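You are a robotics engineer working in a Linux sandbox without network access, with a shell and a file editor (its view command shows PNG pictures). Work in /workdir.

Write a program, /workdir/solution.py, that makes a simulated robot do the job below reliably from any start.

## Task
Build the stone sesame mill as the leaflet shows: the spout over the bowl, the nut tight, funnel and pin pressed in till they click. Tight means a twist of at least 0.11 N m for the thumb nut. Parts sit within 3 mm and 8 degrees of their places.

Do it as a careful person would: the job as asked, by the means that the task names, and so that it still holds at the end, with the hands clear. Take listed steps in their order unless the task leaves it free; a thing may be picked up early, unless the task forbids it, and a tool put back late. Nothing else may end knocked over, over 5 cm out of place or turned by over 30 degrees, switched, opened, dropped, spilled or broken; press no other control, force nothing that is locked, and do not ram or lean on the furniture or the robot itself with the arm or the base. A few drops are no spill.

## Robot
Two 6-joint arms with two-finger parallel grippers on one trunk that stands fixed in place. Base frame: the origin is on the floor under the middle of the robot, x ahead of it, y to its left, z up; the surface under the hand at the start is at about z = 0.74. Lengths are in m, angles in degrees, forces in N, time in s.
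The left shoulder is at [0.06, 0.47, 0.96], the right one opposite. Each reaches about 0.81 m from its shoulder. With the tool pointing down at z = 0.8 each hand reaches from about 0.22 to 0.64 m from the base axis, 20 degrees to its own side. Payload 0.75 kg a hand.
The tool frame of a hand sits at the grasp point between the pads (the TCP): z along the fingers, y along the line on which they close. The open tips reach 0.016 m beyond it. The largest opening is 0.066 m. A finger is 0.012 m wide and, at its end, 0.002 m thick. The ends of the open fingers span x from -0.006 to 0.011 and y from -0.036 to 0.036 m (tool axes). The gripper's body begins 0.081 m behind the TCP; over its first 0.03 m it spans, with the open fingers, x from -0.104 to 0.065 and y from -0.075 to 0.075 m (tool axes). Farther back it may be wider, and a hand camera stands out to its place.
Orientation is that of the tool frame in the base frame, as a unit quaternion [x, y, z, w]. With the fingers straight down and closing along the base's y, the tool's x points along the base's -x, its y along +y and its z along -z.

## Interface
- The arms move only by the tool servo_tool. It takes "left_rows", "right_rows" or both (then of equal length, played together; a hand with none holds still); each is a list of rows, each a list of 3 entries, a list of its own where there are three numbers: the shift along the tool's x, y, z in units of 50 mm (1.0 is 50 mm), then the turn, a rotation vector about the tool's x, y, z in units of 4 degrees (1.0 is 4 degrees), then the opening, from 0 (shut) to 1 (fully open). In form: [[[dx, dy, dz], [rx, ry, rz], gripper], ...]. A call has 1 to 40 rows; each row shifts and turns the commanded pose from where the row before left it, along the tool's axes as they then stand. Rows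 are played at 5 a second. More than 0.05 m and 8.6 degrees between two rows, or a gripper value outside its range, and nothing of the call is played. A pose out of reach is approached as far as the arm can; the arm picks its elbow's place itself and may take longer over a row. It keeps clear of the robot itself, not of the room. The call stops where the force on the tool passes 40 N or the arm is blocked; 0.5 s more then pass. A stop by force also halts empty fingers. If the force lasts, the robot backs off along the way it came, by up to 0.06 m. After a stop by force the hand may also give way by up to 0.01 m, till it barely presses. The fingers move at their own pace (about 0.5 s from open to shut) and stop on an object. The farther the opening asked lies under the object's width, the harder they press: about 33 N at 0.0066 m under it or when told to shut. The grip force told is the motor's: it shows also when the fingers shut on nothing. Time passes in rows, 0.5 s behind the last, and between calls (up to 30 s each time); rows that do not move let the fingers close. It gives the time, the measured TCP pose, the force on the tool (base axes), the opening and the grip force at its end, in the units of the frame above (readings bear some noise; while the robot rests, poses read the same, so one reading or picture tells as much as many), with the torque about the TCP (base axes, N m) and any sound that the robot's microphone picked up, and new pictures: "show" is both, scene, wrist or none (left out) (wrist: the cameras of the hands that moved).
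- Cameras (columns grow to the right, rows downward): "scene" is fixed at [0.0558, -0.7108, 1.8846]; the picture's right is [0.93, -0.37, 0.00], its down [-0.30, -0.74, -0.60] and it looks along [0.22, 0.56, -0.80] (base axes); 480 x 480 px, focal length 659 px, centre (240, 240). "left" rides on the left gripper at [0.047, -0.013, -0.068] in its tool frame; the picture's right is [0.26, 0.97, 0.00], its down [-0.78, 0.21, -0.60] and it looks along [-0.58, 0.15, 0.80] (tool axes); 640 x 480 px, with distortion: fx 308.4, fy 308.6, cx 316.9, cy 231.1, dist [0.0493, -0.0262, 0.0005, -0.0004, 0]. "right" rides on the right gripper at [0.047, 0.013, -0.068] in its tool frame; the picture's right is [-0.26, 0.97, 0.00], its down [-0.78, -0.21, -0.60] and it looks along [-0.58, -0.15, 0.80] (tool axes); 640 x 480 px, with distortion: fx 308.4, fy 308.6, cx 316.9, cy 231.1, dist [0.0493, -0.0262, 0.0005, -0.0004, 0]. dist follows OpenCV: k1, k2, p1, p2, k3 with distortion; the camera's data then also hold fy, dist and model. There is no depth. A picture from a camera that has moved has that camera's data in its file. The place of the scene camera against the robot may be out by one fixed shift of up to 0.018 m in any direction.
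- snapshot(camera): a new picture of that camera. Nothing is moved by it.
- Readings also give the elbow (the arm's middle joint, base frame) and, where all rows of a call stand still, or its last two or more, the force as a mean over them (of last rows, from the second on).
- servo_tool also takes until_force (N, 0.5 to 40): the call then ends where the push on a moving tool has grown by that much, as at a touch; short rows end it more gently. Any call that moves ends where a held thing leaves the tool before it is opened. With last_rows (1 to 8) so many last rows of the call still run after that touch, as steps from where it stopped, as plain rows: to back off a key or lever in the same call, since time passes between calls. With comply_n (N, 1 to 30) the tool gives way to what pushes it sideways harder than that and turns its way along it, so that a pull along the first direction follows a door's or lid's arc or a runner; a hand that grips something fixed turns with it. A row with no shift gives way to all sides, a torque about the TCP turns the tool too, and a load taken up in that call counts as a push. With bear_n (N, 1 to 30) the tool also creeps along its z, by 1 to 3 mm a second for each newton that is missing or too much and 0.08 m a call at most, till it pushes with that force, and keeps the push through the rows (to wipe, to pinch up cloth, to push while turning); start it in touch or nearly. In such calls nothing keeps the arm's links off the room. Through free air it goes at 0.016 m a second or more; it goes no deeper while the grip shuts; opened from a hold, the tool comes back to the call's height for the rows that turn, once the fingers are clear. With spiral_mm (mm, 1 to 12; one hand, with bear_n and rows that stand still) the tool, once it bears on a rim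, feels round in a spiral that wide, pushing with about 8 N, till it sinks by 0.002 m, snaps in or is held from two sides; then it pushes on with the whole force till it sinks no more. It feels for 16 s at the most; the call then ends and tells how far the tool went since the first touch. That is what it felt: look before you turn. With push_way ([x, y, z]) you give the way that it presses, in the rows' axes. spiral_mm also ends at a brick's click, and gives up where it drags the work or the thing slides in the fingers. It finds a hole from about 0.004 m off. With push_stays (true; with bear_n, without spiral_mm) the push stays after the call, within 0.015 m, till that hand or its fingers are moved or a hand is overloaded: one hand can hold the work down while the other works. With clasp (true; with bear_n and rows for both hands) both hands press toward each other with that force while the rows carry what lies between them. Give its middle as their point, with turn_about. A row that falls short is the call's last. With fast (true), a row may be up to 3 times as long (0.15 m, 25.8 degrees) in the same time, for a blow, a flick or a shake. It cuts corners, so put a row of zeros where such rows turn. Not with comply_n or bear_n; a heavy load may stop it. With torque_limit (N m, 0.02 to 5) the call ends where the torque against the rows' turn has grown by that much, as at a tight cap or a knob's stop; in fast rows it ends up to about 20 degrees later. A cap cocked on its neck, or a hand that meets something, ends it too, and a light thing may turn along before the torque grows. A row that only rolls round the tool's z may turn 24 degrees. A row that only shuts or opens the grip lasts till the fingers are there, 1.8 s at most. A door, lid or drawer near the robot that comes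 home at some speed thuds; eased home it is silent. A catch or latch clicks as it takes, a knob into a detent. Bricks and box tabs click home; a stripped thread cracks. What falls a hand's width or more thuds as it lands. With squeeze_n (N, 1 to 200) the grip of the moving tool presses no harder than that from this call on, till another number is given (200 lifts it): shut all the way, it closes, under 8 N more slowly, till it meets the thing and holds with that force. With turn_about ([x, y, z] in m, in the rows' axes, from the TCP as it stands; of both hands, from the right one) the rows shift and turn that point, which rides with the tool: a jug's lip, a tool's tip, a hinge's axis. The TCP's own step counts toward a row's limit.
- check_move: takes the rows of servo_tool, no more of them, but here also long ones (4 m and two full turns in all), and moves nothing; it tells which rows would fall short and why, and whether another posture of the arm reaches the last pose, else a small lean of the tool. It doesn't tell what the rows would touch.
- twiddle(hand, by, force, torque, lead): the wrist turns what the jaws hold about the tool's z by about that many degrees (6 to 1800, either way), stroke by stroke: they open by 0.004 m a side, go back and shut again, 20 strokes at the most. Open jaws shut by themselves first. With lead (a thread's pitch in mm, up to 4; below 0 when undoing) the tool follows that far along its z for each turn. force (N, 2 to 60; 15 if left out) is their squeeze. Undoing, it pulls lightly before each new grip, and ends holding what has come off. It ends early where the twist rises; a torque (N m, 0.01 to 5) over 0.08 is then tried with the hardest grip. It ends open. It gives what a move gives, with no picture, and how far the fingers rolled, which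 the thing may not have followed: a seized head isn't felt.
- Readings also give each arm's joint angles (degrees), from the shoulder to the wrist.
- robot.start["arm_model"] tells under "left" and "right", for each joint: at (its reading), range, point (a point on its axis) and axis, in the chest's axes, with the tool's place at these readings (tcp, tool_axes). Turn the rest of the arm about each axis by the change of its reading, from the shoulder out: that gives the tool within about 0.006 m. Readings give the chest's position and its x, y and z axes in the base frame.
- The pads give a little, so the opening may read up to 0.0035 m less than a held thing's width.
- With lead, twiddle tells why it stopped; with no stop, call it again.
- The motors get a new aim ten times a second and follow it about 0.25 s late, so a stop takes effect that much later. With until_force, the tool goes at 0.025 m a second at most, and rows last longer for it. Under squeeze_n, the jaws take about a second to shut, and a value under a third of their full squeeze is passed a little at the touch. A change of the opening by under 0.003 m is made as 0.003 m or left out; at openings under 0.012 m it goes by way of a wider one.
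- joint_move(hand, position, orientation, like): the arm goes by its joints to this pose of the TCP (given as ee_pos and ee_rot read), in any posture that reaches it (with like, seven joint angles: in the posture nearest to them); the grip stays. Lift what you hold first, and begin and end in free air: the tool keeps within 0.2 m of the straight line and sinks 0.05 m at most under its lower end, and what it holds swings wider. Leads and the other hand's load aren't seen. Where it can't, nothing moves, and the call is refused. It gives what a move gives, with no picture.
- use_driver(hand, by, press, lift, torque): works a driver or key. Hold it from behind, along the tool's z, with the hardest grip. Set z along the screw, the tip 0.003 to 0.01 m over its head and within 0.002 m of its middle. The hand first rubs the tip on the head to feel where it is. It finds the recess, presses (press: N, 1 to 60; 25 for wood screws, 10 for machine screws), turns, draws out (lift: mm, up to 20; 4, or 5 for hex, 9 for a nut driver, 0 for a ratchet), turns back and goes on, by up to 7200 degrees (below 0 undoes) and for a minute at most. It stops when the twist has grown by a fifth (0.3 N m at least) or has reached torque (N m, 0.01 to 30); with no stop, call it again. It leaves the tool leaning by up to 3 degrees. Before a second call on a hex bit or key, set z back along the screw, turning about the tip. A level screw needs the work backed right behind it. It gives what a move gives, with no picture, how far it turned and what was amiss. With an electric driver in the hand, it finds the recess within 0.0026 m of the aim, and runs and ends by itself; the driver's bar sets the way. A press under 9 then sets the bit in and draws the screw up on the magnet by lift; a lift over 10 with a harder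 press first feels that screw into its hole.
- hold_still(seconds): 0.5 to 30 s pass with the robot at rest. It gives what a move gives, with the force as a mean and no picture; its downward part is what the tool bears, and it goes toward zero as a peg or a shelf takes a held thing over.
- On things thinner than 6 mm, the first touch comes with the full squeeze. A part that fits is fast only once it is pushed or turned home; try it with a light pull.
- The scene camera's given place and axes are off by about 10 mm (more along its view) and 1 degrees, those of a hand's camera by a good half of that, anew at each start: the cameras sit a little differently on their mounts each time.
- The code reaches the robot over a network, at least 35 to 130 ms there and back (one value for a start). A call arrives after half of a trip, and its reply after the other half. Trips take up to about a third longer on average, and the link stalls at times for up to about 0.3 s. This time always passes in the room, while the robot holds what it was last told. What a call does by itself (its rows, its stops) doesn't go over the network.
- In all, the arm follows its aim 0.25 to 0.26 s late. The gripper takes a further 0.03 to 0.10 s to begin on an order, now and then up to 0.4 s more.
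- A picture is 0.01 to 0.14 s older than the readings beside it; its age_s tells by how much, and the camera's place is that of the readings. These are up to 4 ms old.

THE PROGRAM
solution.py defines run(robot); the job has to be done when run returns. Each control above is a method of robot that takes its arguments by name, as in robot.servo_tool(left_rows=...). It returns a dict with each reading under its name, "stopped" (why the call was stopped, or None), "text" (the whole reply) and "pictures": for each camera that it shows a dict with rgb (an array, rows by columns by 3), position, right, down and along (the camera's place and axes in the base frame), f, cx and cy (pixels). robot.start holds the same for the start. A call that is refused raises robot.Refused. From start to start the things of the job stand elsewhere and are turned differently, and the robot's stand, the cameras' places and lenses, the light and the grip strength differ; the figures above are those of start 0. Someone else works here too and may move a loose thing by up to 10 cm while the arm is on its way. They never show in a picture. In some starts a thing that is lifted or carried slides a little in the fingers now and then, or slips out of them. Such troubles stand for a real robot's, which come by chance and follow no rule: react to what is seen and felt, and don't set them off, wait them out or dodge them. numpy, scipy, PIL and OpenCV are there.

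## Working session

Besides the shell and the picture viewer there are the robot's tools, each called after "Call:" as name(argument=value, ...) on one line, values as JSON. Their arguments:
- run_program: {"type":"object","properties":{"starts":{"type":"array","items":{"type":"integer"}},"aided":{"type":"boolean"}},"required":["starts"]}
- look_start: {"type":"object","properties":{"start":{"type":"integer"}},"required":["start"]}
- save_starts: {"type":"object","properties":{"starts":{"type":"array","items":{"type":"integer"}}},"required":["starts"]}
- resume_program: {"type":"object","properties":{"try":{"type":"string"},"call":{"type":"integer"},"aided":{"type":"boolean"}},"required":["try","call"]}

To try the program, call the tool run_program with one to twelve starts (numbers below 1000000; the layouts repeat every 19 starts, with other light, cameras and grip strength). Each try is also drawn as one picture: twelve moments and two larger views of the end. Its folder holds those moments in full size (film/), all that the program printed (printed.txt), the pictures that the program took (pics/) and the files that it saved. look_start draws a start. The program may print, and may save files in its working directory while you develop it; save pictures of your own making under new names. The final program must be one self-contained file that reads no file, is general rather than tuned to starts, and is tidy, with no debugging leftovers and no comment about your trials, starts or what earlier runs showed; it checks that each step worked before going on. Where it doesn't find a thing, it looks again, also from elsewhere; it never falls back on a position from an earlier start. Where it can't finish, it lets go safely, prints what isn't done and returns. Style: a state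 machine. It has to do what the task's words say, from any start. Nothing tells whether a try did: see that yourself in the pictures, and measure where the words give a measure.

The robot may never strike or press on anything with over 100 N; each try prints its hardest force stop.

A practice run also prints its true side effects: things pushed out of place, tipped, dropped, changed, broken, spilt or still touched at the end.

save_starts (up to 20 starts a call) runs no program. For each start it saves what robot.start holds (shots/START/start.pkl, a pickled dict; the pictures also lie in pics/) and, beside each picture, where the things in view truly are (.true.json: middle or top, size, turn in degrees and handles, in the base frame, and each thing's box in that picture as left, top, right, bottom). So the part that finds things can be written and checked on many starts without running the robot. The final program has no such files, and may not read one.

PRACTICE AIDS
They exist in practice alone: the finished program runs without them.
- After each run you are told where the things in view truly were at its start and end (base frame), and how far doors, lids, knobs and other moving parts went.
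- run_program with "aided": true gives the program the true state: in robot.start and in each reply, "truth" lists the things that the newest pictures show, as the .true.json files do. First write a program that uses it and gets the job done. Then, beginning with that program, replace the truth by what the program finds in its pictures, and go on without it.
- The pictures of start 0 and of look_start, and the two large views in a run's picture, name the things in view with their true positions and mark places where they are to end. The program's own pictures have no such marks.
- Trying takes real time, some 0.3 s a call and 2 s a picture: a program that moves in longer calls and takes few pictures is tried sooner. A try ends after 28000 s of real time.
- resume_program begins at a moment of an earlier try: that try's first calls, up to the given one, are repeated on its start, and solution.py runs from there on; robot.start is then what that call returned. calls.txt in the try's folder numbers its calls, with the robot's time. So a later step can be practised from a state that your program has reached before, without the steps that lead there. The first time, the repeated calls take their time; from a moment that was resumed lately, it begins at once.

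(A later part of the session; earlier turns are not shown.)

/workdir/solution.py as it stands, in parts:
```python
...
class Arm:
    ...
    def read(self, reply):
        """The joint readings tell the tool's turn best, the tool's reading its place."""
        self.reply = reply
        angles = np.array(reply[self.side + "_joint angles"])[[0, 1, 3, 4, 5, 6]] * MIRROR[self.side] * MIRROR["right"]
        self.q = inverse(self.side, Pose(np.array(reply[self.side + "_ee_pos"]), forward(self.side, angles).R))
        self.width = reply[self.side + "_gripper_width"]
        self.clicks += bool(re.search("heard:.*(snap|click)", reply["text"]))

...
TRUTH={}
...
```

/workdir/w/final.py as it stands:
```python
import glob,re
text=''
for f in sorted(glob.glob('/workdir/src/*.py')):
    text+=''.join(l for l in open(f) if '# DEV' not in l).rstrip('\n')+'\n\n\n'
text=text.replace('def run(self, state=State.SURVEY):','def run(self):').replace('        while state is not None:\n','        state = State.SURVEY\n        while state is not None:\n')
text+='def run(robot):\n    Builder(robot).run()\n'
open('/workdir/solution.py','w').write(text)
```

```bash
cd /workdir && cat runs/033_start50/printed.txt | cut -c1-200; awk '/^[A-Z_]+ /{cur=$0} cur~/handle pin/' runs/033_start50/log.txt | grep -vE "^      " | cut -c1-200 | head -60
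```

```text
Not done: handle pin, wooden grip. The last trouble: no grasp takes the handle pin to its place.
LOCATE handle pin n 630 t 1252
   inspect handle pin right sup 0.52 moved [-0.6 -0.6  1. ] tilt 97 yaw -0.6  hover -2.0 [ 0.4196 -0.1562  0.7536] [0.418, -0.154, 0.756] 119.0
PLAN handle pin n 635 t 1260
   move 5.6 right True lean 85 [-14.2   0.   38.3]
AIM handle pin n 635 t 1261
   refit runner stone sup 0.44 n 226 moved [ 0.1 -0.3  0. ] [-0.  0. -0.]
   runner turned by 0.7
PICK handle pin n 639 t 1266
   refit base sup 0.50 n 63 moved [-1.  -0.5  0.3] [ 0.  -0.1 -0.5]
   refit handle pin sup 0.58 n 78 moved [-0.8  2.  -0.6] [-0.   0.5  0.4]
   refit handle pin sup 0.57 n 79 moved [-0.8  2.1 -0.7] [-0.   0.4  0.6]
   refit handle pin sup 0.58 n 164 moved [-0.7  0.6 -0.2] [-0.   0.7  1.2]
   in hand sup 0.69/0.71 [36.8 -0.2 16.7] moved [ 0.5  0.1 -0.1] [-0.1 -0.2  0.5] wide [ 0.6  0.2 -0.3] [-0.1 -0.4  0.5] w 8.8
CARRY handle pin n 649 t 1277
   in hand sup 0.83/0.80 [36.8 -0.2 16.7] moved [0.5 0.1 0.2] [-0.1 -0.   0.6] wide [0.5 0.1 0.3] [-0.1  0.   0.6] w 8.8
   refit base sup 0.54 n 64 moved [-0.9 -0.4  0.2] [ 0.1 -0.1 -0.4]
ENTER handle pin n 653 t 1287
LOWER handle pin n 656 t 1294
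PUSH handle pin n 657 t 1296
   call 660 servo_tool ['heard: snap']
   in hand sup 0.25/0.22 [36.8 -0.2 16.7] moved [-0.3 -0.1  0.2] [-0.  -0.3  0.2] wide [-0.1 -0.3  0. ] [0.1 2.7 0.2] w 8.8
   swivelled sup 0.30 [-12.8  -0.9 -31.8] [ 0.  57.8  0.1]
TROUBLE the handle pin has slid in the fingers
RECOVER handle pin n 661 t 1301
   call 662 servo_tool ['stopped in row 7 (right hand): the force on the tool passed its limit at 40 N (the readings are from after the stop); the commanded pose is now the measured one']
RECOVER handle pin n 662 t 1305
CARRY handle pin n 663 t 1307
   call 665 servo_tool ['stopped in row 11 (right hand): the held thing left the tool; the commanded pose is now the measured one']
RECOVER handle pin n 665 t 1313
CHOOSE handle pin n 667 t 1315
LOCATE handle pin n 667 t 1315
   inspect handle pin left sup 0.10 moved [  2.7   0.  -19.7] tilt 95 yaw 59.7  hover 0.4 [0.4901 0.0161 0.7476] [0.473, 0.052, 0.89] -147.0
   seek handle pin [([0.563, -0.083, 0.754], 0.202, 0.26, 0.115), ([0.573, -0.04, 0.752], 0.23, 0.13, 0.064), ([0.376, -0.079, 0.751], 0.11, 0.15, 0.051), ([0.555, 0.126, 0.751], 0.098, 0.12, 0.038)]
   inspect handle pin right sup 0.12 moved [-1.9 -5.5 -6.4] tilt 93 yaw -0.4  hover -6.8 [ 0.5614 -0.0886  0.7478] [0.473, 0.052, 0.89] -147.0
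   inspect handle pin right sup 0.12 moved [-3.3  1.5 -5.1] tilt 96 yaw -91.0  hover 0.3 [ 0.5692 -0.0382  0.7474] [0.473, 0.052, 0.89] -147.0
   inspect handle pin right sup 0.11 moved [ 0.8 -9.  -2.2] tilt 96 yaw -178.9  hover -5.4 [ 0.3771 -0.0884  0.7486] [0.473, 0.052, 0.89] -147.0
   seek handle pin [([0.244, -0.167, 0.748], 0.091, 0.28, 0.085), ([0.671, -0.096, 0.756], 0.088, 0.28, 0.083), ([0.412, 0.168, 0.759], 0.207, 0.16, 0.071), ([0.267, 0.641, 0.753], 0.117, 0.16, 0.055)
   inspect handle pin right sup 0.18 moved [-3.9  3.2 -3.6] tilt 95 yaw -90.7  hover -2.8 [ 0.24   -0.1639  0.7444] [0.473, 0.052, 0.89] -147.0
   inspect handle pin right sup 0.29 moved [ 3.1  5.  -3.7] tilt 102 yaw 110.4  hover 2.9 [ 0.6737 -0.0906  0.7524] [0.473, 0.052, 0.89] -147.0
   inspect handle pin left sup 0.13 moved [-0.1 -2.3 -8.5] tilt 92 yaw -179.6  hover 2.1 [0.4123 0.1661 0.7501] [0.473, 0.052, 0.89] -147.0
   inspect handle pin left sup 0.12 moved [-4.5  5.1 -4.6] tilt 96 yaw -176.8  hover 0.9 [0.2627 0.646  0.748 ] [0.473, 0.052, 0.89] -147.0
PLAN handle pin n 747 t 1446
TROUBLE no grasp takes the handle pin to its place
RECOVER handle pin n 747 t 1447
CHOOSE handle pin n 748 t 1448
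LOCATE handle pin n 748 t 1448
   inspect handle pin right sup 0.29 moved [-1.   0.5  0.8] tilt 96 yaw 108.8  hover 6.1 [ 0.6727 -0.0901  0.7532] [0.473, 0.052, 0.89] -147.0
   seek handle pin [([0.671, -0.068, 0.753], 0.083, 0.34, 0.098), ([0.679, -0.123, 0.75], 0.079, 0.35, 0.098), ([0.53, -0.078, 0.761], 0.106, 0.29, 0.095), ([0.646, 0.033, 0.752], 0.046, 0.29, 0.062)]
   inspect handle pin right sup 0.32 moved [ 2.9  4.  -1. ] tilt 95 yaw -88.7  hover 2.1 [ 0.6823 -0.1189  0.7494] [0.473, 0.052, 0.89] -147.0
   inspect handle pin right sup 0.29 moved [ 1.5  1.4 -0.7] tilt 101 yaw 107.9  hover 3.0 [ 0.6722 -0.0665  0.7521] [0.473, 0.052, 0.89] -147.0
   inspect handle pin right sup 0.13 moved [2.3 4.  3.1] tilt 92 yaw 8.7  hover 15.9 [ 0.5325 -0.0739  0.7638] [0.473, 0.052, 0.89] -147.0
   inspect handle pin left sup 0.27 moved [-0.1  2.9 -7. ] tilt 96 yaw -87.8  hover -2.1 [0.6462 0.0359 0.745 ] [0.473, 0.052, 0.89] -147.0
   seek handle pin [([0.244, -0.126, 0.748], 0.07, 0.22, 0.059), ([0.332, -0.343, 0.755], 0.137, 0.14, 0.052), ([0.303, 0.252, 0.743], 0.095, 0.16, 0.051), ([0.244, -0.083, 0.749], 0.074, 0.18, 0.048)
   inspect handle pin right sup 0.17 moved [ 2.  -1.2  6. ] tilt 95 yaw 90.0  hover 6.6 [ 0.2456 -0.127   0.7538] [0.473, 0.052, 0.89] -147.0
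   inspect handle pin right sup 0.13 moved [ 1.3 -3.2  2.4] tilt 78 yaw 0.4  hover -0.4 [ 0.3328 -0.3458  0.7578] [0.473, 0.052, 0.89] -147.0
   inspect handle pin left sup 0.17 moved [-1.8 -1.6  8.7] tilt 89 yaw 77.8  hover -4.1 [0.3014 0.2505 0.7521] [0.473, 0.052, 0.89] -147.0
PLAN handle pin n 826 t 1563
TROUBLE no grasp takes the handle pin to its place
RECOVER handle pin n 826 t 1564
CHOOSE handle pin n 826 t 1564
```

```bash
cd /workdir && cat src/50_find.py src/55_scene.py
```

```text
# ---------------------------------------------------------------- finding things on the table

AREA_CORNER, AREA_SIZE, CELL = np.array([0.17, -0.72]), np.array([0.64, 1.44]), 2 * MM


def area_spots(cell, height):
    axes = (AREA_CORNER[k] + cell * np.arange(round(AREA_SIZE[k] / cell)) for k in (0, 1))
    return np.stack(np.meshgrid(*axes, height, indexing="ij"), -1)[:, :, 0]


def cells_of(points):
    cells = np.round((np.asarray(points)[..., :2] - AREA_CORNER) / CELL)
    return tuple(np.moveaxis(np.clip(cells, 0, np.round(AREA_SIZE / CELL) - 1).astype(int), -1, 0))


def on_slab(kind, pose, points, margin=0.0):
    """Which points lie over the rectangle of a board or of the base."""
    corners, local = kind.shape.wires[:4, 0, :2], pose.local(points)[..., :2]
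    return ((local > corners.min(0) - margin) & (local < corners.max(0) + margin)).all(-1)


def log_tones(rgb):
    red, green, blue = np.moveaxis(np.log(np.asarray(rgb, np.float32) + 4), -1, 0)
    return np.stack([red - green, green - blue, (red + green + blue) / 3], -1)


def table_tones(view):
    """Tones at a grid of spots on the table's plane that the view shows."""
    local = view.camera.local(area_spots(8 * MM, TABLE_TOP)[10:64, 15:150].reshape(-1, 3))
    pixels = view.pixels(local)
    return log_tones(sample(view.rgb, pixels[None])[0][view.shows(pixels) & (local[:, 2] > 0.05)])


def colour_cast(views):
    """A camera's tone of the grey table, which is the brightest and least brown large surface."""
    tones = np.vstack([table_tones(view) for view in views])
    plain = tones @ [-3, -3, 1]
    return np.median(tones[plain > np.percentile(plain, 65)], 0)


def white_of(view):
    tones, cast = table_tones(view), view.arm.cast
    grey = tones[np.abs(tones[:, :2] - cast[:2]).max(1) < 0.05, 2]
    return np.r_[cast[:2], np.percentile(grey, 60) if len(grey) > 60 else cast[2]].astype(np.float32)


def tone_density(tones, tone):
    mean, spread = map(np.float32, tone)
    return (1 + (((tones - mean) / spread) ** 2).sum(-1) / 5) ** -4 / spread.prod()


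class Mosaic:
    """Several views laid on one level plane: their tones, and the edges on which they agree.
    What the `known` things hide, each given as a cloud of points, is left out."""

    def __init__(self, views, level, cell, known=()):
        self.cell, self.spots = cell, area_spots(cell, level).astype(np.float32)
        size = self.spots.shape[:2]
        total, self.tones = np.zeros(size, np.float32), np.zeros((*size, 3), np.float32)
        self.edges = np.zeros((2, *size), np.float32)
        for view in views:
            camera = view.camera
            local = (self.spots - np.float32(camera.p)) @ np.float32(camera.R)
            pixels = view.pixels(local)
            shown = cv2.erode(np.uint8(view.shows(pixels, known) & (local[..., 2] > 0.05)), np.ones((5, 5), np.uint8))
            weight = shown * np.float32((camera.p[2] - level) ** 2 / np.einsum("ijk,ijk->ij", local, local)) ** 2
            tones = log_tones(sample(cv2.GaussianBlur(view.rgb, (0, 0), 400 * cell), pixels)) - white_of(view)
            dx, dy = (cv2.Sobel(tones, -1, *order, scale=0.25) for order in ((0, 1), (1, 0)))
            xx, yy, xy = (np.einsum("ijk,ijk->ij", a, b) for a, b in ((dx, dx), (dy, dy), (dx, dy)))
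            self.edges += weight * np.array([xx - yy, 2 * xy]) / (xx + yy + 0.1 ** 2)
            self.tones += weight[..., None] * tones
            total += weight
        self.seen = total > 0.05
        self.edges /= total + 0.05
        self.tones /= total[..., None] + 1e-6

    def chance(self, tone, boards, small=False):
        """How likely each cell has this tone rather than that of the ground there or of some coloured part.
        For a small thing, the ground's tone is the one that prevails round about."""
        wood = np.full(self.seen.shape, 0.0 if boards else 0.5, np.float32)
        for kind, pose in boards.items():
            wood += 0.5 * on_slab(kind, pose, self.spots, 5 * MM) + 0.5 * on_slab(kind, pose, self.spots, -5 * MM)
        rivals = [(wood + 0.02, WOOD_TONE), (np.abs(1.02 - wood) * (0.15 if small else 1), TABLE_TONE)]
        rivals += [(1.0, self.prevailing)] if small else []
        rivals += [(0.5, kind.tone) for kind in (pan, collar, funnel, grip)]
        own = tone_density(self.tones, tone)
        rest = sum(share * tone_density(self.tones, other) for share, other in rivals if other is not tone)
        return np.float32(own / (own + rest + 2) * self.seen)

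    @cached_property
    def prevailing(self):
        levels = np.uint8(np.clip(self.tones * [250, 250, 60] + 128.5, 0, 255))
        return (cv2.medianBlur(levels, 2 * int(0.04 / self.cell) + 1) - 128.0) / [250, 250, 60], (0.025, 0.025, 0.09)

    def match(self, chance, points, tangents):
        """For every cell: how well a thing with this outline from above fits the edges there, has the tone
        there and stands out by it from the ground round about."""
        half = int(np.abs(points[:, :2]).max() / self.cell) + 6
        cells = np.round(points[:, :2] / self.cell).astype(np.int32) + half
        doubled = 2 * np.arctan2(tangents[:, 0], -tangents[:, 1])
        agreement = 0
        for edges, part in zip(self.edges, (np.cos(doubled), np.sin(doubled))):
            kernel = np.zeros((2 * half + 1,) * 2, np.float32)
            np.add.at(kernel, tuple(cells.T), part / (len(cells) + 20))
            agreement = agreement + cv2.filter2D(edges, -1, kernel, borderType=cv2.BORDER_CONSTANT)
        inside = cv2.fillConvexPoly(np.zeros_like(kernel), cv2.convexHull(cells[:, ::-1].copy()), 1)
        around = cv2.dilate(inside, np.ones((9, 9))) - cv2.dilate(inside, np.ones((3, 3)))
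        tone, beside = (cv2.filter2D(chance, -1, area / area.sum(), borderType=cv2.BORDER_CONSTANT)
                        for area in (inside, around))
        return np.maximum(agreement + 0.05 + 0.7 * np.maximum(tone - 3 * beside, 0), 0) * tone


def resting(kind, rotation, x, y):
    """The pose of a thing that is turned so and rests, on table or board, with its middle over x, y."""
    (r, z), axis = kind.shape.outline.T, rotation[:, 2]
    lowest = (z * axis[2] - r * np.hypot(axis[0], axis[1])).min() if kind in LOOSE else 4 * MM
    foot = np.array([x, y, 0]) - axis * [1, 1, 0] * kind.shape.height / 2
    return Pose(foot + UP * (TABLE_TOP + 4 * MM - lowest), rotation)


def attitudes(kind, tilts):
    if kind in FIXED:
        return [about_z(yaw) for yaw in range(0, kind.period, 4)]
    return [about_z(heading) @ about_y(tilt) for tilt in tilts
            for heading in range(0, 360, 360 if tilt % 180 == 0 else 60 if tilt < 50 else 20)]


def middle_of(kind, pose):
    return pose.place([0, 0, kind.shape.height / 2])


def showing(views, point, most):
    """The views that show a point from nearest."""
    local = [(view, view.camera.local(point)) for view in views]
    near = [(np.linalg.norm(p), n) for n, (view, p) in enumerate(local) if p[2] > 0.03 and view.shows(view.pixels(p))]
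    return [views[n] for distance, n in sorted(near)[:most] if distance < 0.5]


def fleck_depth(pose, sights):
    """How much darker than their surroundings the runner's flecks are in the pictures, if it lies so."""
    depths = []
    for view, camera in sights:
        grey, seen = np.log(view.rgb.mean(2, dtype=np.float32) + 4), camera.inverse() @ pose
        core, halo = (sample(grey, view.pixels(seen.place(FLECKS[:, None] + ring(radius, 0, count=8) * MM))).mean(1)
                      for radius in (0.9, 3.5))
        shown = view.shows(view.pixels(seen.place(FLECKS))) & ~RUNNER.hides(FLECKS, pose.local(camera.p))
        depths += list(np.clip(halo - core, -0.08, 0.08)[shown])
    return np.mean(depths or [0.0])


def spout_glow(pose, sights, others=()):
    """How well the pictures show the pan's spout if it lies so: redder than the ground beside it and about as red
    as the pan's floor. It is 0 where the spout would be hidden."""
    glow = 0.0
    for view, camera in sights:
        seen = camera.inverse() @ pose
        pixels = view.pixels(seen.place(SPOUT))
        spout, beside = log_tones(sample(view.rgb, pixels))[..., 0]
        floor = np.median(log_tones(sample(view.rgb, view.pixels(seen.place(ring(45, 4)[None] * MM))))[..., 0])
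        shown = view.shows(pixels).all(0) & ~PAN.hides(SPOUT[1], pose.local(camera.p))
        for other, place in others:
            shown &= ~other.hides(place.local(pose.place(SPOUT[0])), place.local(camera.p))
        glow += np.sum(np.clip(spout - np.maximum(beside, floor - 0.25), -0.15, 0.15)[shown] - 0.03)
    return glow


def oriented(kind, pose, sights, others=(), trust=0.0):
    """The pose of a thing that isn't round, turned about its axis the way the pictures show.
    The pan's spout has to glow by `trust` more elsewhere than where the pose has it."""
    if kind is pan:
        ends = [pose.spun(angle) for angle in range(0, 360, 4)]
        pose = max(ends, key=lambda end: spout_glow(end, sights, others) + trust * (end is ends[0]))
    pose = best_spin(kind.shape, pose, sights, 90 if kind is pan else kind.period, others)
    pose = fit_shape(kind.shape, pose, sights, freedom(0.5, 0.5, 0.3, 2), others, 1).pose
    if kind is runner:
        return max((pose, pose.spun(180)), key=lambda end: fleck_depth(end, sights))
    return pose


def fit_resting(kind, guess, sights, others=(), hover=lambda kind, pose: 0.0, lodgings=()):
    """Fits a loose thing about where a guess puts its middle, trying the ways in which it may rest there, and
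    further `lodgings`. `hover` tells how far a pose is above the ground."""
    def attempt(pose, flat, sights, searches):
        slack = min(9.0, 0.2 / kind.shape.radius)
        tilt = slack if not flat else 0.5 if abs(pose.axis[2]) > 0.99 else 1.5
        spread = freedom(shift, 2.5 if flat else 3.5, tilt, 2 if kind.period else slack)
        fit = fit_shape(kind.shape, pose, sights, spread, others, searches)
        sunk = np.clip((-hover(kind, fit.pose) - 4 * MM) / 0.015, 0, 0.5)
        return replace(fit, support=fit.support * ((1.0 if flat else 0.9) - sunk) * min(fit.count / 30, 1)), flat

    # The funnel's bulk lies toward its mouth, and its hollow misleads guesses.
    shift, bulk = (6, 8 * MM) if kind is funnel else (3, 0.0)
    spot = middle_of(kind, guess) + bulk * guess.axis
    starts = [(resting(kind, rotation, *(spot - bulk * rotation[:, 2])[:2]), flat)
              for flat, tilts in ((True, kind.tilts), (False, kind.props)) for rotation in attitudes(kind, tilts)]
    starts = [(pose.moved(-hover(kind, pose) * UP), flat) for pose, flat in starts]
    starts += [(pose, False) for pose in lodgings]
    rough = sorted((attempt(pose, flat, sights[:2], 1) for pose, flat in starts), key=lambda entry: -entry[0].support)
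    starts = [(guess, False), starts[0]] + [(fit.pose, flat) for fit, flat in rough[:3]]
    best, flat = max((attempt(pose, flat, sights, 2) for pose, flat in starts), key=lambda entry: entry[0].support)
    return attempt(oriented(kind, best.pose, sights, others), flat, sights, 1)[0] if kind.period else best


class Finder:
    """Looks for things in a set of views. `boards` holds the poses of the boards as far as they are known."""

    def __init__(self, views, boards, known=()):
        self.views, self.boards, self.known, self.mosaics = views, boards, known, {}

    def mosaic(self, level, cell):
        level = round(level / 0.008 - 0.5) * 0.008 + 0.004
        if (level, cell) not in self.mosaics:
            self.mosaics[level, cell] = Mosaic(self.views, level, cell, self.known)
        return self.mosaics[level, cell]

    def guesses(self, kind, allowed):
        """The likeliest poses of a thing with their scores, at places apart from each other."""
        cell = CELL if kind in LOOSE and kind.shape.radius < 0.04 else 2 * CELL
        rotations = attitudes(kind, [tilt for tilt in kind.tilts if tilt < 100])
        best, which, chances = 0, 0, {}
        for number, rotation in enumerate(rotations):
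            pose = resting(kind, rotation, 0, 0)
            points, tangents, _ = kind.shape.edges(pose.local([0, 0.001, 1.1]), cell)
            points, tangents = pose.place(points), tangents @ rotation.T
            mosaic = self.mosaic(np.median(points[:, 2]), cell)
            if mosaic not in chances:
                chances[mosaic] = mosaic.chance(kind.tone, {} if kind in FIXED else self.boards, kind.small)
            score = mosaic.match(chances[mosaic], points, tangents)
            if kind is pin and abs(rotation[2, 2]) < 0.5:  # what goes on beyond its ends is the edge of something else
                nearby = cv2.dilate(score, np.ones((11, 11)))
                length = rotation[:2, 2] * (kind.shape.height + 0.01) / cell
                score = score - np.maximum(*(np.roll(nearby, np.int32(way * length), (0, 1)) for way in (1, -1)))
            best, which = np.maximum(best, score), np.where(score > best, number, which)
        best = best * allowed[cells_of(mosaic.spots)]
        peaks = (best == ndimage.maximum_filter(best, int(0.04 / cell))) & (best > max(0.02, 0.4 * best.max()))
        peaks = sorted(map(tuple, np.argwhere(peaks)), key=lambda peak: -best[peak])[:8 if kind.small else 3]
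        return [(resting(kind, rotations[which[peak]], *mosaic.spots[peak][:2]), best[peak]) for peak in peaks]

    def settle(self, kind, guess):
        if kind in LOOSE:
            return fit_resting(kind, guess, in_room(showing(self.views, middle_of(kind, guess), 4)))
        fits = [fit_shape(kind.shape, guess.spun(yaw), in_room(self.views), freedom(4, 2, 0.2, 2))
                for yaw in ([0] if kind is base else range(0, kind.period, 90))]
        return max(fits, key=lambda fit: fit.support)

    def find(self, kind, allowed):
        """Poses that a thing may have with its middle in the allowed cells of the area, the likeliest first."""
        fits = [(self.settle(kind, guess), score) for guess, score in self.guesses(kind, allowed)]
        self.log[:] = sorted([(middle_of(kind, f.pose).round(3).tolist(), round(float(s), 3), round(float(f.support), 2), round(float(f.support * s ** 0.5), 3)) for f, s in fits], key=lambda e: -e[3])[:4]  # DEV
        merits = [(fit.support * score ** 0.5, fit.pose) for fit, score in fits]
        return [pose for merit, pose in sorted(merits, key=lambda entry: -entry[0]) if merit > 0.05]

    log = []  # DEV


# ---------------------------------------------------------------- what stands where

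LEAFLET_SLOPE, LEAFLET_WIDTH = 1.73, 0.43
# The robot itself: how far the trunk extends ahead and aside, and the columns under the shoulders.
TRUNK, COLUMN_RADIUS, REACH = (0.17, 0.3), 0.09, 0.73


def disc(radius):
    return cv2.getStructuringElement(cv2.MORPH_ELLIPSE, (2 * round(radius / CELL) + 1,) * 2)


class Scene:
    """The poses of the things, the extent of the table and the height of whatever else stands about."""

    def __init__(self):
        self.poses = {}
        self.spots = area_spots(CELL, TABLE_TOP)
        self.table = np.ones(self.spots.shape[:2], bool)
        self.clutter = np.zeros(self.spots.shape[:2], np.float32)

    @property
    def boards(self):
        return {kind: self.poses[kind] for kind in (fittings_board, stone_board) if kind in self.poses}

    def supposing(self, kind, pose):
        """A copy of the scene with one thing put elsewhere, or left out."""
        other = copy.copy(self)
        other.poses = {k: p for k, p in {**self.poses, kind: pose}.items() if p is not None}
        return other

    def ground(self, points):
        """The height of the table or the board under each point."""
        tops = [np.where(on_slab(kind, pose, points), pose.p[2] + 8 * MM, 0.0) for kind, pose in self.boards.items()]
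        return np.max(tops + [np.full(points.shape[:-1], self.level)], 0)

    @property
    def level(self):
        return np.median([self.poses[kind].p[2] for kind in FIXED if kind in self.poses] or [TABLE_TOP])

    def hover(self, kind, pose):
        """How far a part's lowest point is above the ground."""
        points = pose.place(kind.shape.points)
        return (points[:, 2] - self.ground(points)).min()

    def distances(self, point):
        return np.linalg.norm(self.spots[..., :2] - point[:2], axis=-1)

    def map_table(self, mosaic):
        """The table is the hull of the largest stretch of plain grey."""
        plain = (mosaic.chance(TABLE_TONE, {}) > 0.5) & (np.hypot(*mosaic.edges) < 0.3)
        labels, _ = ndimage.label(cv2.morphologyEx(np.uint8(plain), cv2.MORPH_OPEN, disc(4 * MM)))
        sizes = np.bincount(labels.ravel())[1:]
        cells = np.argwhere(np.isin(labels, 1 + np.flatnonzero(sizes > 0.15 * sizes.max())))
        hull = cv2.fillConvexPoly(np.zeros(plain.shape, np.uint8), cv2.convexHull(np.int32(cells[:, ::-1])), 1)
        self.table = cv2.dilate(hull, disc(6 * MM)) > 0

    def map_clutter(self, marks):
        """Raises a slope under each leaflet that the surface marks show, and a wall beside the table."""
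        beside = (cv2.dilate(np.uint8(self.table), disc(15 * MM)) == 0) & (self.spots[..., 0] > 0.3)
        self.clutter = np.where(beside, 0.81, 0.0)
        marks = marks[(marks[:, 2] > 0.8) & (marks[:, 2] < 1.05) & (marks[:, 0] > 0.5) & (marks[:, 0] < 1.0)]
        marks = marks[np.linalg.norm((marks - self.poses[base].p)[:, :2], axis=1) > 0.06]
        while len(marks) >= 12:
            frames = about_z(np.arange(-40.0, 41.0))
            feet = frames[:, :2, 0] @ marks[:, :2].T - (marks[:, 2] - TABLE_TOP) / LEAFLET_SLOPE
            votes = np.array([(np.abs(row[:, None] - row) < 4 * MM).sum(1) for row in feet])
            best, mark = np.unravel_index(votes.argmax(), votes.shape)
            if votes.max() < 12:
                break
            across = (marks @ frames[best])[:, 1]
            on_sheet = across[np.abs(feet[best] - feet[best, mark]) < 4 * MM]
            first, last = np.percentile(on_sheet[np.abs(on_sheet - np.median(on_sheet)) < 0.3], [2, 98])
            low, high = min(last - LEAFLET_WIDTH, first) - 0.02, max(first + LEAFLET_WIDTH, last) + 0.02
            depth, side, _ = np.moveaxis(self.spots @ frames[best], -1, 0)
            slope = TABLE_TOP + np.minimum(LEAFLET_SLOPE * (depth - feet[best, mark] + 3 * MM), 0.3)
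            self.clutter = np.maximum(self.clutter, slope * (side > low) * (side < high))
            marks = marks[(across < first - 0.08) | (across > last + 0.08)]

    def gaps(self, points):
        """Distances from points to the nearest obstacle, up to some centimetres."""
        gaps = np.minimum(points[:, 2] - self.level, 0.5 * (points[:, 2] - self.clutter[cells_of(points)]))
        gaps = np.minimum(gaps, np.maximum(points[:, 0] - TRUNK[0], np.abs(points[:, 1]) - TRUNK[1]))
        for shoulder in SHOULDER.values():
            gaps = np.minimum(gaps, np.hypot(*(points - shoulder)[:, :2].T) - COLUMN_RADIUS)
        for kind, pose in self.poses.items():
            size = np.hypot(kind.shape.extent, kind.shape.height / 2) + 0.025
            top = max(pose.p[2], pose.place([0, 0, kind.shape.height])[2]) + 0.05
            near = np.flatnonzero(points[:, 2] < top)
            near = near[(np.abs(points[near, :2] - middle_of(kind, pose)[:2]) < size).all(1)]
            gaps[near] = np.minimum(gaps[near], kind.shape.gap(pose.local(points[near])))
        return gaps

    def clearance(self, poses, cloud):
        """For each of a stack of poses, the room left round a cloud of points (x, y, z, margin) that rides on it."""
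        points = poses.place(cloud[:, :3])
        return (self.gaps(points.reshape(-1, 3)).reshape(points.shape[:2]) - cloud[:, 3]).min(1)

    def lodgings(self, kind, point):
        """How a flat part would lie at places round a point: on what is there, and as low as it can."""
        near = self.distances(point) < kind.shape.extent + 0.05
        relief, rest = np.full(near.shape, self.level), self.supposing(kind, None)
        for level in self.level + np.arange(0, 0.18, 2 * MM):
            inside = rest.gaps(self.spots[near] * [1, 1, 0] + level * UP) < 0.5 * MM
            relief[near] = np.where(inside, level, relief[near])
        rotations = np.array([about_z(heading) @ about_y(tilt)
                              for tilt in range(0, 50, 4) for heading in range(0, 360, 20)])
        poses = Pose(-rotations[..., 2] * kind.shape.height / 2, rotations)
        clouds = poses.place(kind.shape.points[np.hypot(*kind.shape.points.T[:2]) <= kind.shape.radius])
        for shift in itertools.product(np.arange(-33, 34, 11) * MM, repeat=2):
            middle = np.r_[point[:2] + shift, 0]
            heights = (relief[cells_of(clouds + middle)] - clouds[..., 2]).max(1)
            yield poses[heights.argmin()].moved(middle + heights.min() * UP)

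    def room_for(self, kind):
        """The cells in which the middle of a thing may lie, given where the others are."""
        in_reach = np.min([self.distances(shoulder) for shoulder in SHOULDER.values()], 0) < REACH
        allowed = self.table & in_reach & (self.clutter < TABLE_TOP + 0.015)
        for other, pose in self.poses.items():
            if other is not kind and other in FIXED and (kind in FIXED or other is base):
                allowed &= ~on_slab(other, pose, self.spots, 0.05 if kind in FIXED else 0.0)
            elif other is not kind and other in LOOSE and kind in LOOSE:
                allowed &= self.distances(middle_of(other, pose)) > other.shape.radius + 0.5 * kind.shape.radius
        return allowed

    def free_spots(self, kind, arms):
        """Places on flat ground with room for a part, the roomiest and the handiest for these arms first."""
        ground = self.ground(self.spots)
        over = np.dstack([self.spots[..., :2], ground + 6 * MM]).reshape(-1, 3)
        taken = self.supposing(kind, None).gaps(over).reshape(ground.shape) < 2 * MM
        room = ndimage.distance_transform_edt(np.pad(self.table & ~taken, 1))[1:-1, 1:-1] * CELL
        step = ndimage.distance_transform_edt(ndimage.morphological_gradient(ground, 3) < 4 * MM) * CELL
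        size = max(kind.shape.radius, kind.shape.height / 2)
        foot = size if kind.tilts[0] else kind.shape.outline[1, 0]
        strain = np.max([np.abs(self.distances(SHOULDER[arm.side]) - 0.42) for arm in arms], 0)
        merit = np.minimum(room - size, 0.06) - 0.1 * self.distances(self.poses[base].p)
        merit -= 0.5 * np.maximum(strain - 0.12, 0)
        merit[(room < size + 5 * MM) | (step < foot + 5 * MM)] = -1
        spots = []
        while len(spots) < 6 and merit.max() > -1:
            spots.append(self.spots[np.unravel_index(merit.argmax(), merit.shape)])
            merit[self.distances(spots[-1]) < 0.07] = -1
        return spots
```

```bash
cd /workdir && sed -n 28,400p src/45_fit.py
```

```text
def edge_strips(shape, pose, view, camera, reach, others=(), only_wires=False):
    """For each visible piece of edge: the contrast across it at offsets of up to `reach` pixels,
    and how far it moves, in pixels, as the shape shifts and turns about its middle."""
    middle = pose.place([0, 0, shape.height / 2])
    scale = np.linalg.norm(camera.p - middle) / view.K[0, 0]
    spacing = max(6 * scale, shape.radius / 20, shape.wire_length / 100)
    points, tangents, wired = shape.edges(pose.local(camera.p), spacing)
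    points, tangents = pose.place(points), tangents @ pose.R.T
    local = camera.local(points)
    pixels = view.pixels(local)
    along = (view.pixels(camera.local(points + 0.2 * scale * tangents)) - pixels) / 0.2
    keep = view.shows(pixels) & (local[:, 2] > 0.02) & (np.linalg.norm(along, axis=1) > 0.3)
    keep &= wired | (not only_wires)
    for other, place in others:
        keep[keep] = ~other.hides(place.local(points[keep]), place.local(camera.p))
    if not keep.any():
        return np.zeros((0, 2 * reach + 1)), np.zeros((0, 6))
    points, local, pixels, along = points[keep], local[keep], pixels[keep], unit(along[keep])
    across = np.c_[-along[:, 1], along[:, 0]]
    line = pixels[:, None] + np.arange(-reach - 1, reach + 2)[:, None] * across[:, None]
    strip = sample(view.rgb, line[:, :, None] + np.array([-2.4, -1.2, 0, 1.2, 2.4])[:, None] * along[:, None, None])
    strip = strip.mean(2) @ OPPONENTS
    contrast = np.linalg.norm(strip[:, 2:] - strip[:, :-2], axis=2) * view.shows(line[:, 1:-1])
    gain = across * view.K.diagonal()[:2] / local[:, 2:]
    by_shift = np.c_[gain, -(gain * local[:, :2]).sum(1) / local[:, 2]] @ camera.R.T
    return contrast, np.c_[by_shift, np.cross(points - middle, by_shift)]


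def gather_strips(shape, pose, sights, reach, others=(), only_wires=False):
    strips = [edge_strips(shape, pose, view, camera, reach, others, only_wires) for view, camera in sights]
    contrasts, slopes = zip((np.zeros((0, 2 * reach + 1)), np.zeros((0, 6))), *strips)
    return np.vstack(contrasts), np.vstack(slopes)


def edge_likeness(contrast):
    """Near 1 on the ridge of a clear edge, near 0 on plain or evenly grainy ground."""
    usual = np.median(contrast, axis=1, keepdims=True)
    ridge = contrast / (ndimage.maximum_filter1d(contrast, 5, axis=1) + 1e-6)
    return ridge ** 2 * contrast ** 2 / (contrast ** 2 + (2.5 + 1.5 * usual) ** 2)


def search_step(likeness, slopes, random):
    """The change, in units of the allowed spread, that brings most of the pieces onto edges."""
    reach, rows = likeness.shape[1] // 2, np.arange(len(likeness))
    tries = random.normal(size=(500, slopes.shape[1])) * random.uniform(0.2, 1.3, (500, 1))
    tries[0] = 0
    for blur in (2.0, 1.5, 1.2, 0.9, 0.7, 0.5):
        table = np.pad(ndimage.gaussian_filter1d(likeness, blur, axis=1, mode="constant"), ((0, 0), (1, 1)))
        table /= np.percentile(table.max(1), 80) + 1e-6
        columns = np.clip(tries @ slopes.T + reach + 1.5, 0, 2 * reach + 2).astype(int)
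        merit = table[rows, columns].mean(1) - 0.006 * (tries ** 2).sum(1)
        best = tries[np.argsort(-merit)[:24]]
        jitter = np.linalg.cholesky(np.linalg.inv(slopes.T @ slopes / len(slopes) / (0.5 * blur) ** 2
                                                  + 6 * np.eye(slopes.shape[1])))
        tries = np.vstack([best, np.repeat(best, 8, 0) + random.normal(size=(192, len(jitter))) @ jitter.T])
    return best[0]


def nearest_ridge(contrast, reach):
    """Offset of the strongest edge within `reach` pixels of each piece, and how clear it is."""
    centre, rows = contrast.shape[1] // 2, np.arange(len(contrast))
    offsets = np.arange(-reach, reach + 1)
    peak = centre + offsets[(contrast[:, centre + offsets] * np.exp(-0.5 * (offsets / reach) ** 2)).argmax(1)]
    before, at, after = (contrast[rows, peak + k] for k in (-1, 0, 1))
    offset = peak - centre + np.clip(0.5 * (after - before) / np.maximum(2 * at - before - after, 1e-6), -0.5, 0.5)
    return offset, edge_likeness(contrast)[rows, peak] * (at >= np.maximum(before, after))


def gleam(pose, sights):
    """How clearly the pin stands out along its length from the ground on both sides; its edges mirror that ground."""
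    marks = []
    for view, camera in sights:
        seen = camera.inverse() @ pose
        axis = seen.place(np.r_[2:10:3, 20:54:4][:, None] * UP * MM)
        across = unit(np.cross(seen.axis, axis))[:, None] * np.array([-9, -7.5, -2, 0, 2, 7.5, 9])[:, None] * MM
        pixels = view.pixels(axis[:, None] + across)
        tones = log_tones(sample(view.rgb, pixels))[view.shows(pixels).all(1)] * [6, 6, 1]
        left, right = (tones[:, 2:5].mean(1) - side.mean(1) for side in (tones[:, :2], tones[:, 5:]))
        marks += list(np.sqrt(np.clip((left * right).sum(1), 0, 1)))
    return np.percentile(marks or [0], 35)


def fit_shape(shape, guess, sights, spread, others=(), searches=2):
    """Moves a shape from a guess, by about `spread`, till its edges lie on those in the pictures.

    `sights` pairs each view with its camera's pose in the frame of the guess.
    """
    random = np.random.default_rng(0)
    pose, gone = guess, np.zeros(spread.shape[1])
    for stage in range(searches + (2 if searches == 1 else 3)):
        contrast, slopes = gather_strips(shape, pose, sights, 16 if stage < searches else 6, others)
        if len(contrast) < 8:
            return Fit(guess, 0.0, 0)
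        slopes = slopes @ spread
        if stage < searches:
            some = random.permutation(len(slopes))[:400]
            step = 0.5 ** stage * search_step(edge_likeness(contrast[some]), 0.5 ** stage * slopes[some], random)
        else:
            offset, clear = nearest_ridge(contrast, 2)
            step = np.zeros_like(gone)
            for _ in range(5):
                weight = clear / (1 + ((offset - slopes @ step) / 0.7) ** 2) * min(1.0, 40 / len(clear)) / 0.5 ** 2
                normal = slopes.T @ (weight[:, None] * slopes) + np.eye(len(gone))
                step = np.linalg.solve(normal, slopes.T @ (weight * offset) - gone)
        gone = gone + step
        pose = nudged(pose, pose.place([0, 0, shape.height / 2]), spread @ step)
    support = np.mean(clear * np.exp(-0.5 * ((offset - slopes @ step) / 0.8) ** 2))
    return Fit(pose, support + (0.25 * gleam(pose, sights) if shape is PIN else 0), len(clear))


def best_spin(shape, pose, sights, period, others=()):
    """Turns a shape about its axis, by half a period at most, to where its wires lie best on edges."""
    def merit(angle):
        contrast, _ = gather_strips(shape, pose.spun(angle), sights, 6, others, only_wires=True)
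        return np.minimum(contrast[:, 5:8].max(1), 25).sum() / (len(contrast) + 5)

    return pose.spun(max(np.arange(-period / 2, period / 2, 3.0), key=merit))


def in_room(views):
    return [(view, view.camera) for view in views]
```

```bash
cd /workdir && cp -r src w/src_bak15 && python w/final.py && python - <<'EOF'
import ast,re
s=open('solution.py').read(); ast.parse(s)
L=s.split('\n'); print(len(L),'lines; long:',[i+1 for i,l in enumerate(L) if len(l)>120], 'DEV' in s, re.findall(r'plog|TRUTH|KEEP|truth|open\(',s))
EOF
diff w/final_v1.py solution.py; cp solution.py w/final_v2.py
```

```text
2321 lines; long: [] False []
1715,1716c1715,1716
< # By how much the runner may seem to be turned, when that is told by each of these parts.
< SLACK = {runner: 1.6, pin: 2.5, grip: 4.5}
---
> # By how much the runner may seem to be turned once each of these parts is on.
> SLACK = {runner: 1.6, pin: 2.5, grip: 3.5}
1948a1949,1964
>     def fit_in_place(self, kind, views):
>         """Fits a part where it belongs. One that rides on the runner tells how far the runner is turned."""
>         poses, carrier = self.scene.poses, SEATS[kind].on
>         if kind in (bowl, funnel, pin):
>             self.shift_mill(carrier, self.refit(carrier, views, freedom(1.5, 1.5, 0.2, 0.5)).pose)
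>             poses[kind] = self.seat(kind)
>         spread, seat = freedom(2 if kind is pin else 1.5, 3, 3 if kind in (bowl, grip) else 1.5, 3), self.seat(kind)
>         guesses = [seat.turned(about_z(angle), poses[runner].p) for angle in (-7, 7) if kind in RIDERS]
>         fit = max((self.refit(kind, views, spread, 2, guess) for guess in [poses[kind]] + guesses),
>                   key=lambda fit: fit.support)
>         if kind in RIDERS and convincing(fit):
>             angle = bearing(middle_of(kind, fit.pose) - poses[runner].p) - bearing(seat.p - poses[runner].p)
>             self.shift_mill(runner, poses[runner].spun(angle))
>             poses[kind] = self.seat(kind)
>         return fit
> 
2130c2146
<         """Leads the part down till it rests, rocking it where it catches."""
---
>         """Leads the part down till it rests, rocking it where it catches. A push on the grip would slant the pin."""
2132a2149
>         lowest = -1 * MM if self.kind is grip and self.move.to_seat else ready - 0.0085
2138c2155
<                 arm.glide(self.above(max(before - 0.022, ready - 0.0085)), step=0.004)
---
>                 arm.glide(self.above(max(before - 0.022, lowest)), step=0.004)
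2203c2220
<         """Runs the nut down stroke by stroke till it has twice borne well over the twist asked for.
---
>         """Runs the nut down stroke by stroke till, firmly held, it has twice borne well over the twist asked for.
2222c2239
<                     stalls, stalled = sorted(stalls + [twist]), True
---
>                     stalls, stalled = sorted(stalls + [twist * (squeeze > 14)]), True
2243c2260,2261
<         """Looks whether the part sits in its place. The runner's turn is told by its marks, later by its riders."""
---
>         """Looks whether the part sits in its place. The runner's turn is told by its marks, later by the funnel,
>         which cannot lean as the pin can."""
2247,2253c2265
<         if kind in (bowl, pin):
<             self.shift_mill(SEATS[kind].on, self.refit(SEATS[kind].on, views, freedom(1.5, 1.5, 0.2, 0.5)).pose)
<             poses[kind] = seat = self.seat(kind)
<         spread = freedom(2 if kind is pin else 1.5, 3, 3 if kind in (bowl, grip) else 1.5, 3)
<         guesses = [seat.turned(about_z(angle), poses[runner].p) for angle in (-7, 7) if kind in RIDERS]
<         fit = max((self.refit(kind, views, spread, 2, guess) for guess in [poses[kind]] + guesses),
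<                   key=lambda fit: fit.support)
---
>         fit, seat = self.fit_in_place(kind, views), self.seat(kind)
2256,2259d2267
<         if kind in RIDERS:
<             angle = bearing(middle_of(kind, fit.pose) - poses[runner].p) - bearing(seat.p - poses[runner].p)
<             self.shift_mill(runner, poses[runner].spun(angle))
<             poses[kind] = seat = self.seat(kind)
2264c2272
<         if shift > (2.9 if kind is bowl else 3.6) * MM or tilt > (2.2 if kind is bowl else 7) or self.spout_astray():
---
>         if shift > 3.6 * MM or tilt > (2.2 if kind is bowl else 7) or self.spout_astray():
2265a2274,2276
>         if kind in (pin, grip):
>             self.fit_in_place(funnel, self.look_at(self.arm, funnel, poses[funnel], 25))
>             poses[kind] = self.seat(kind)
```

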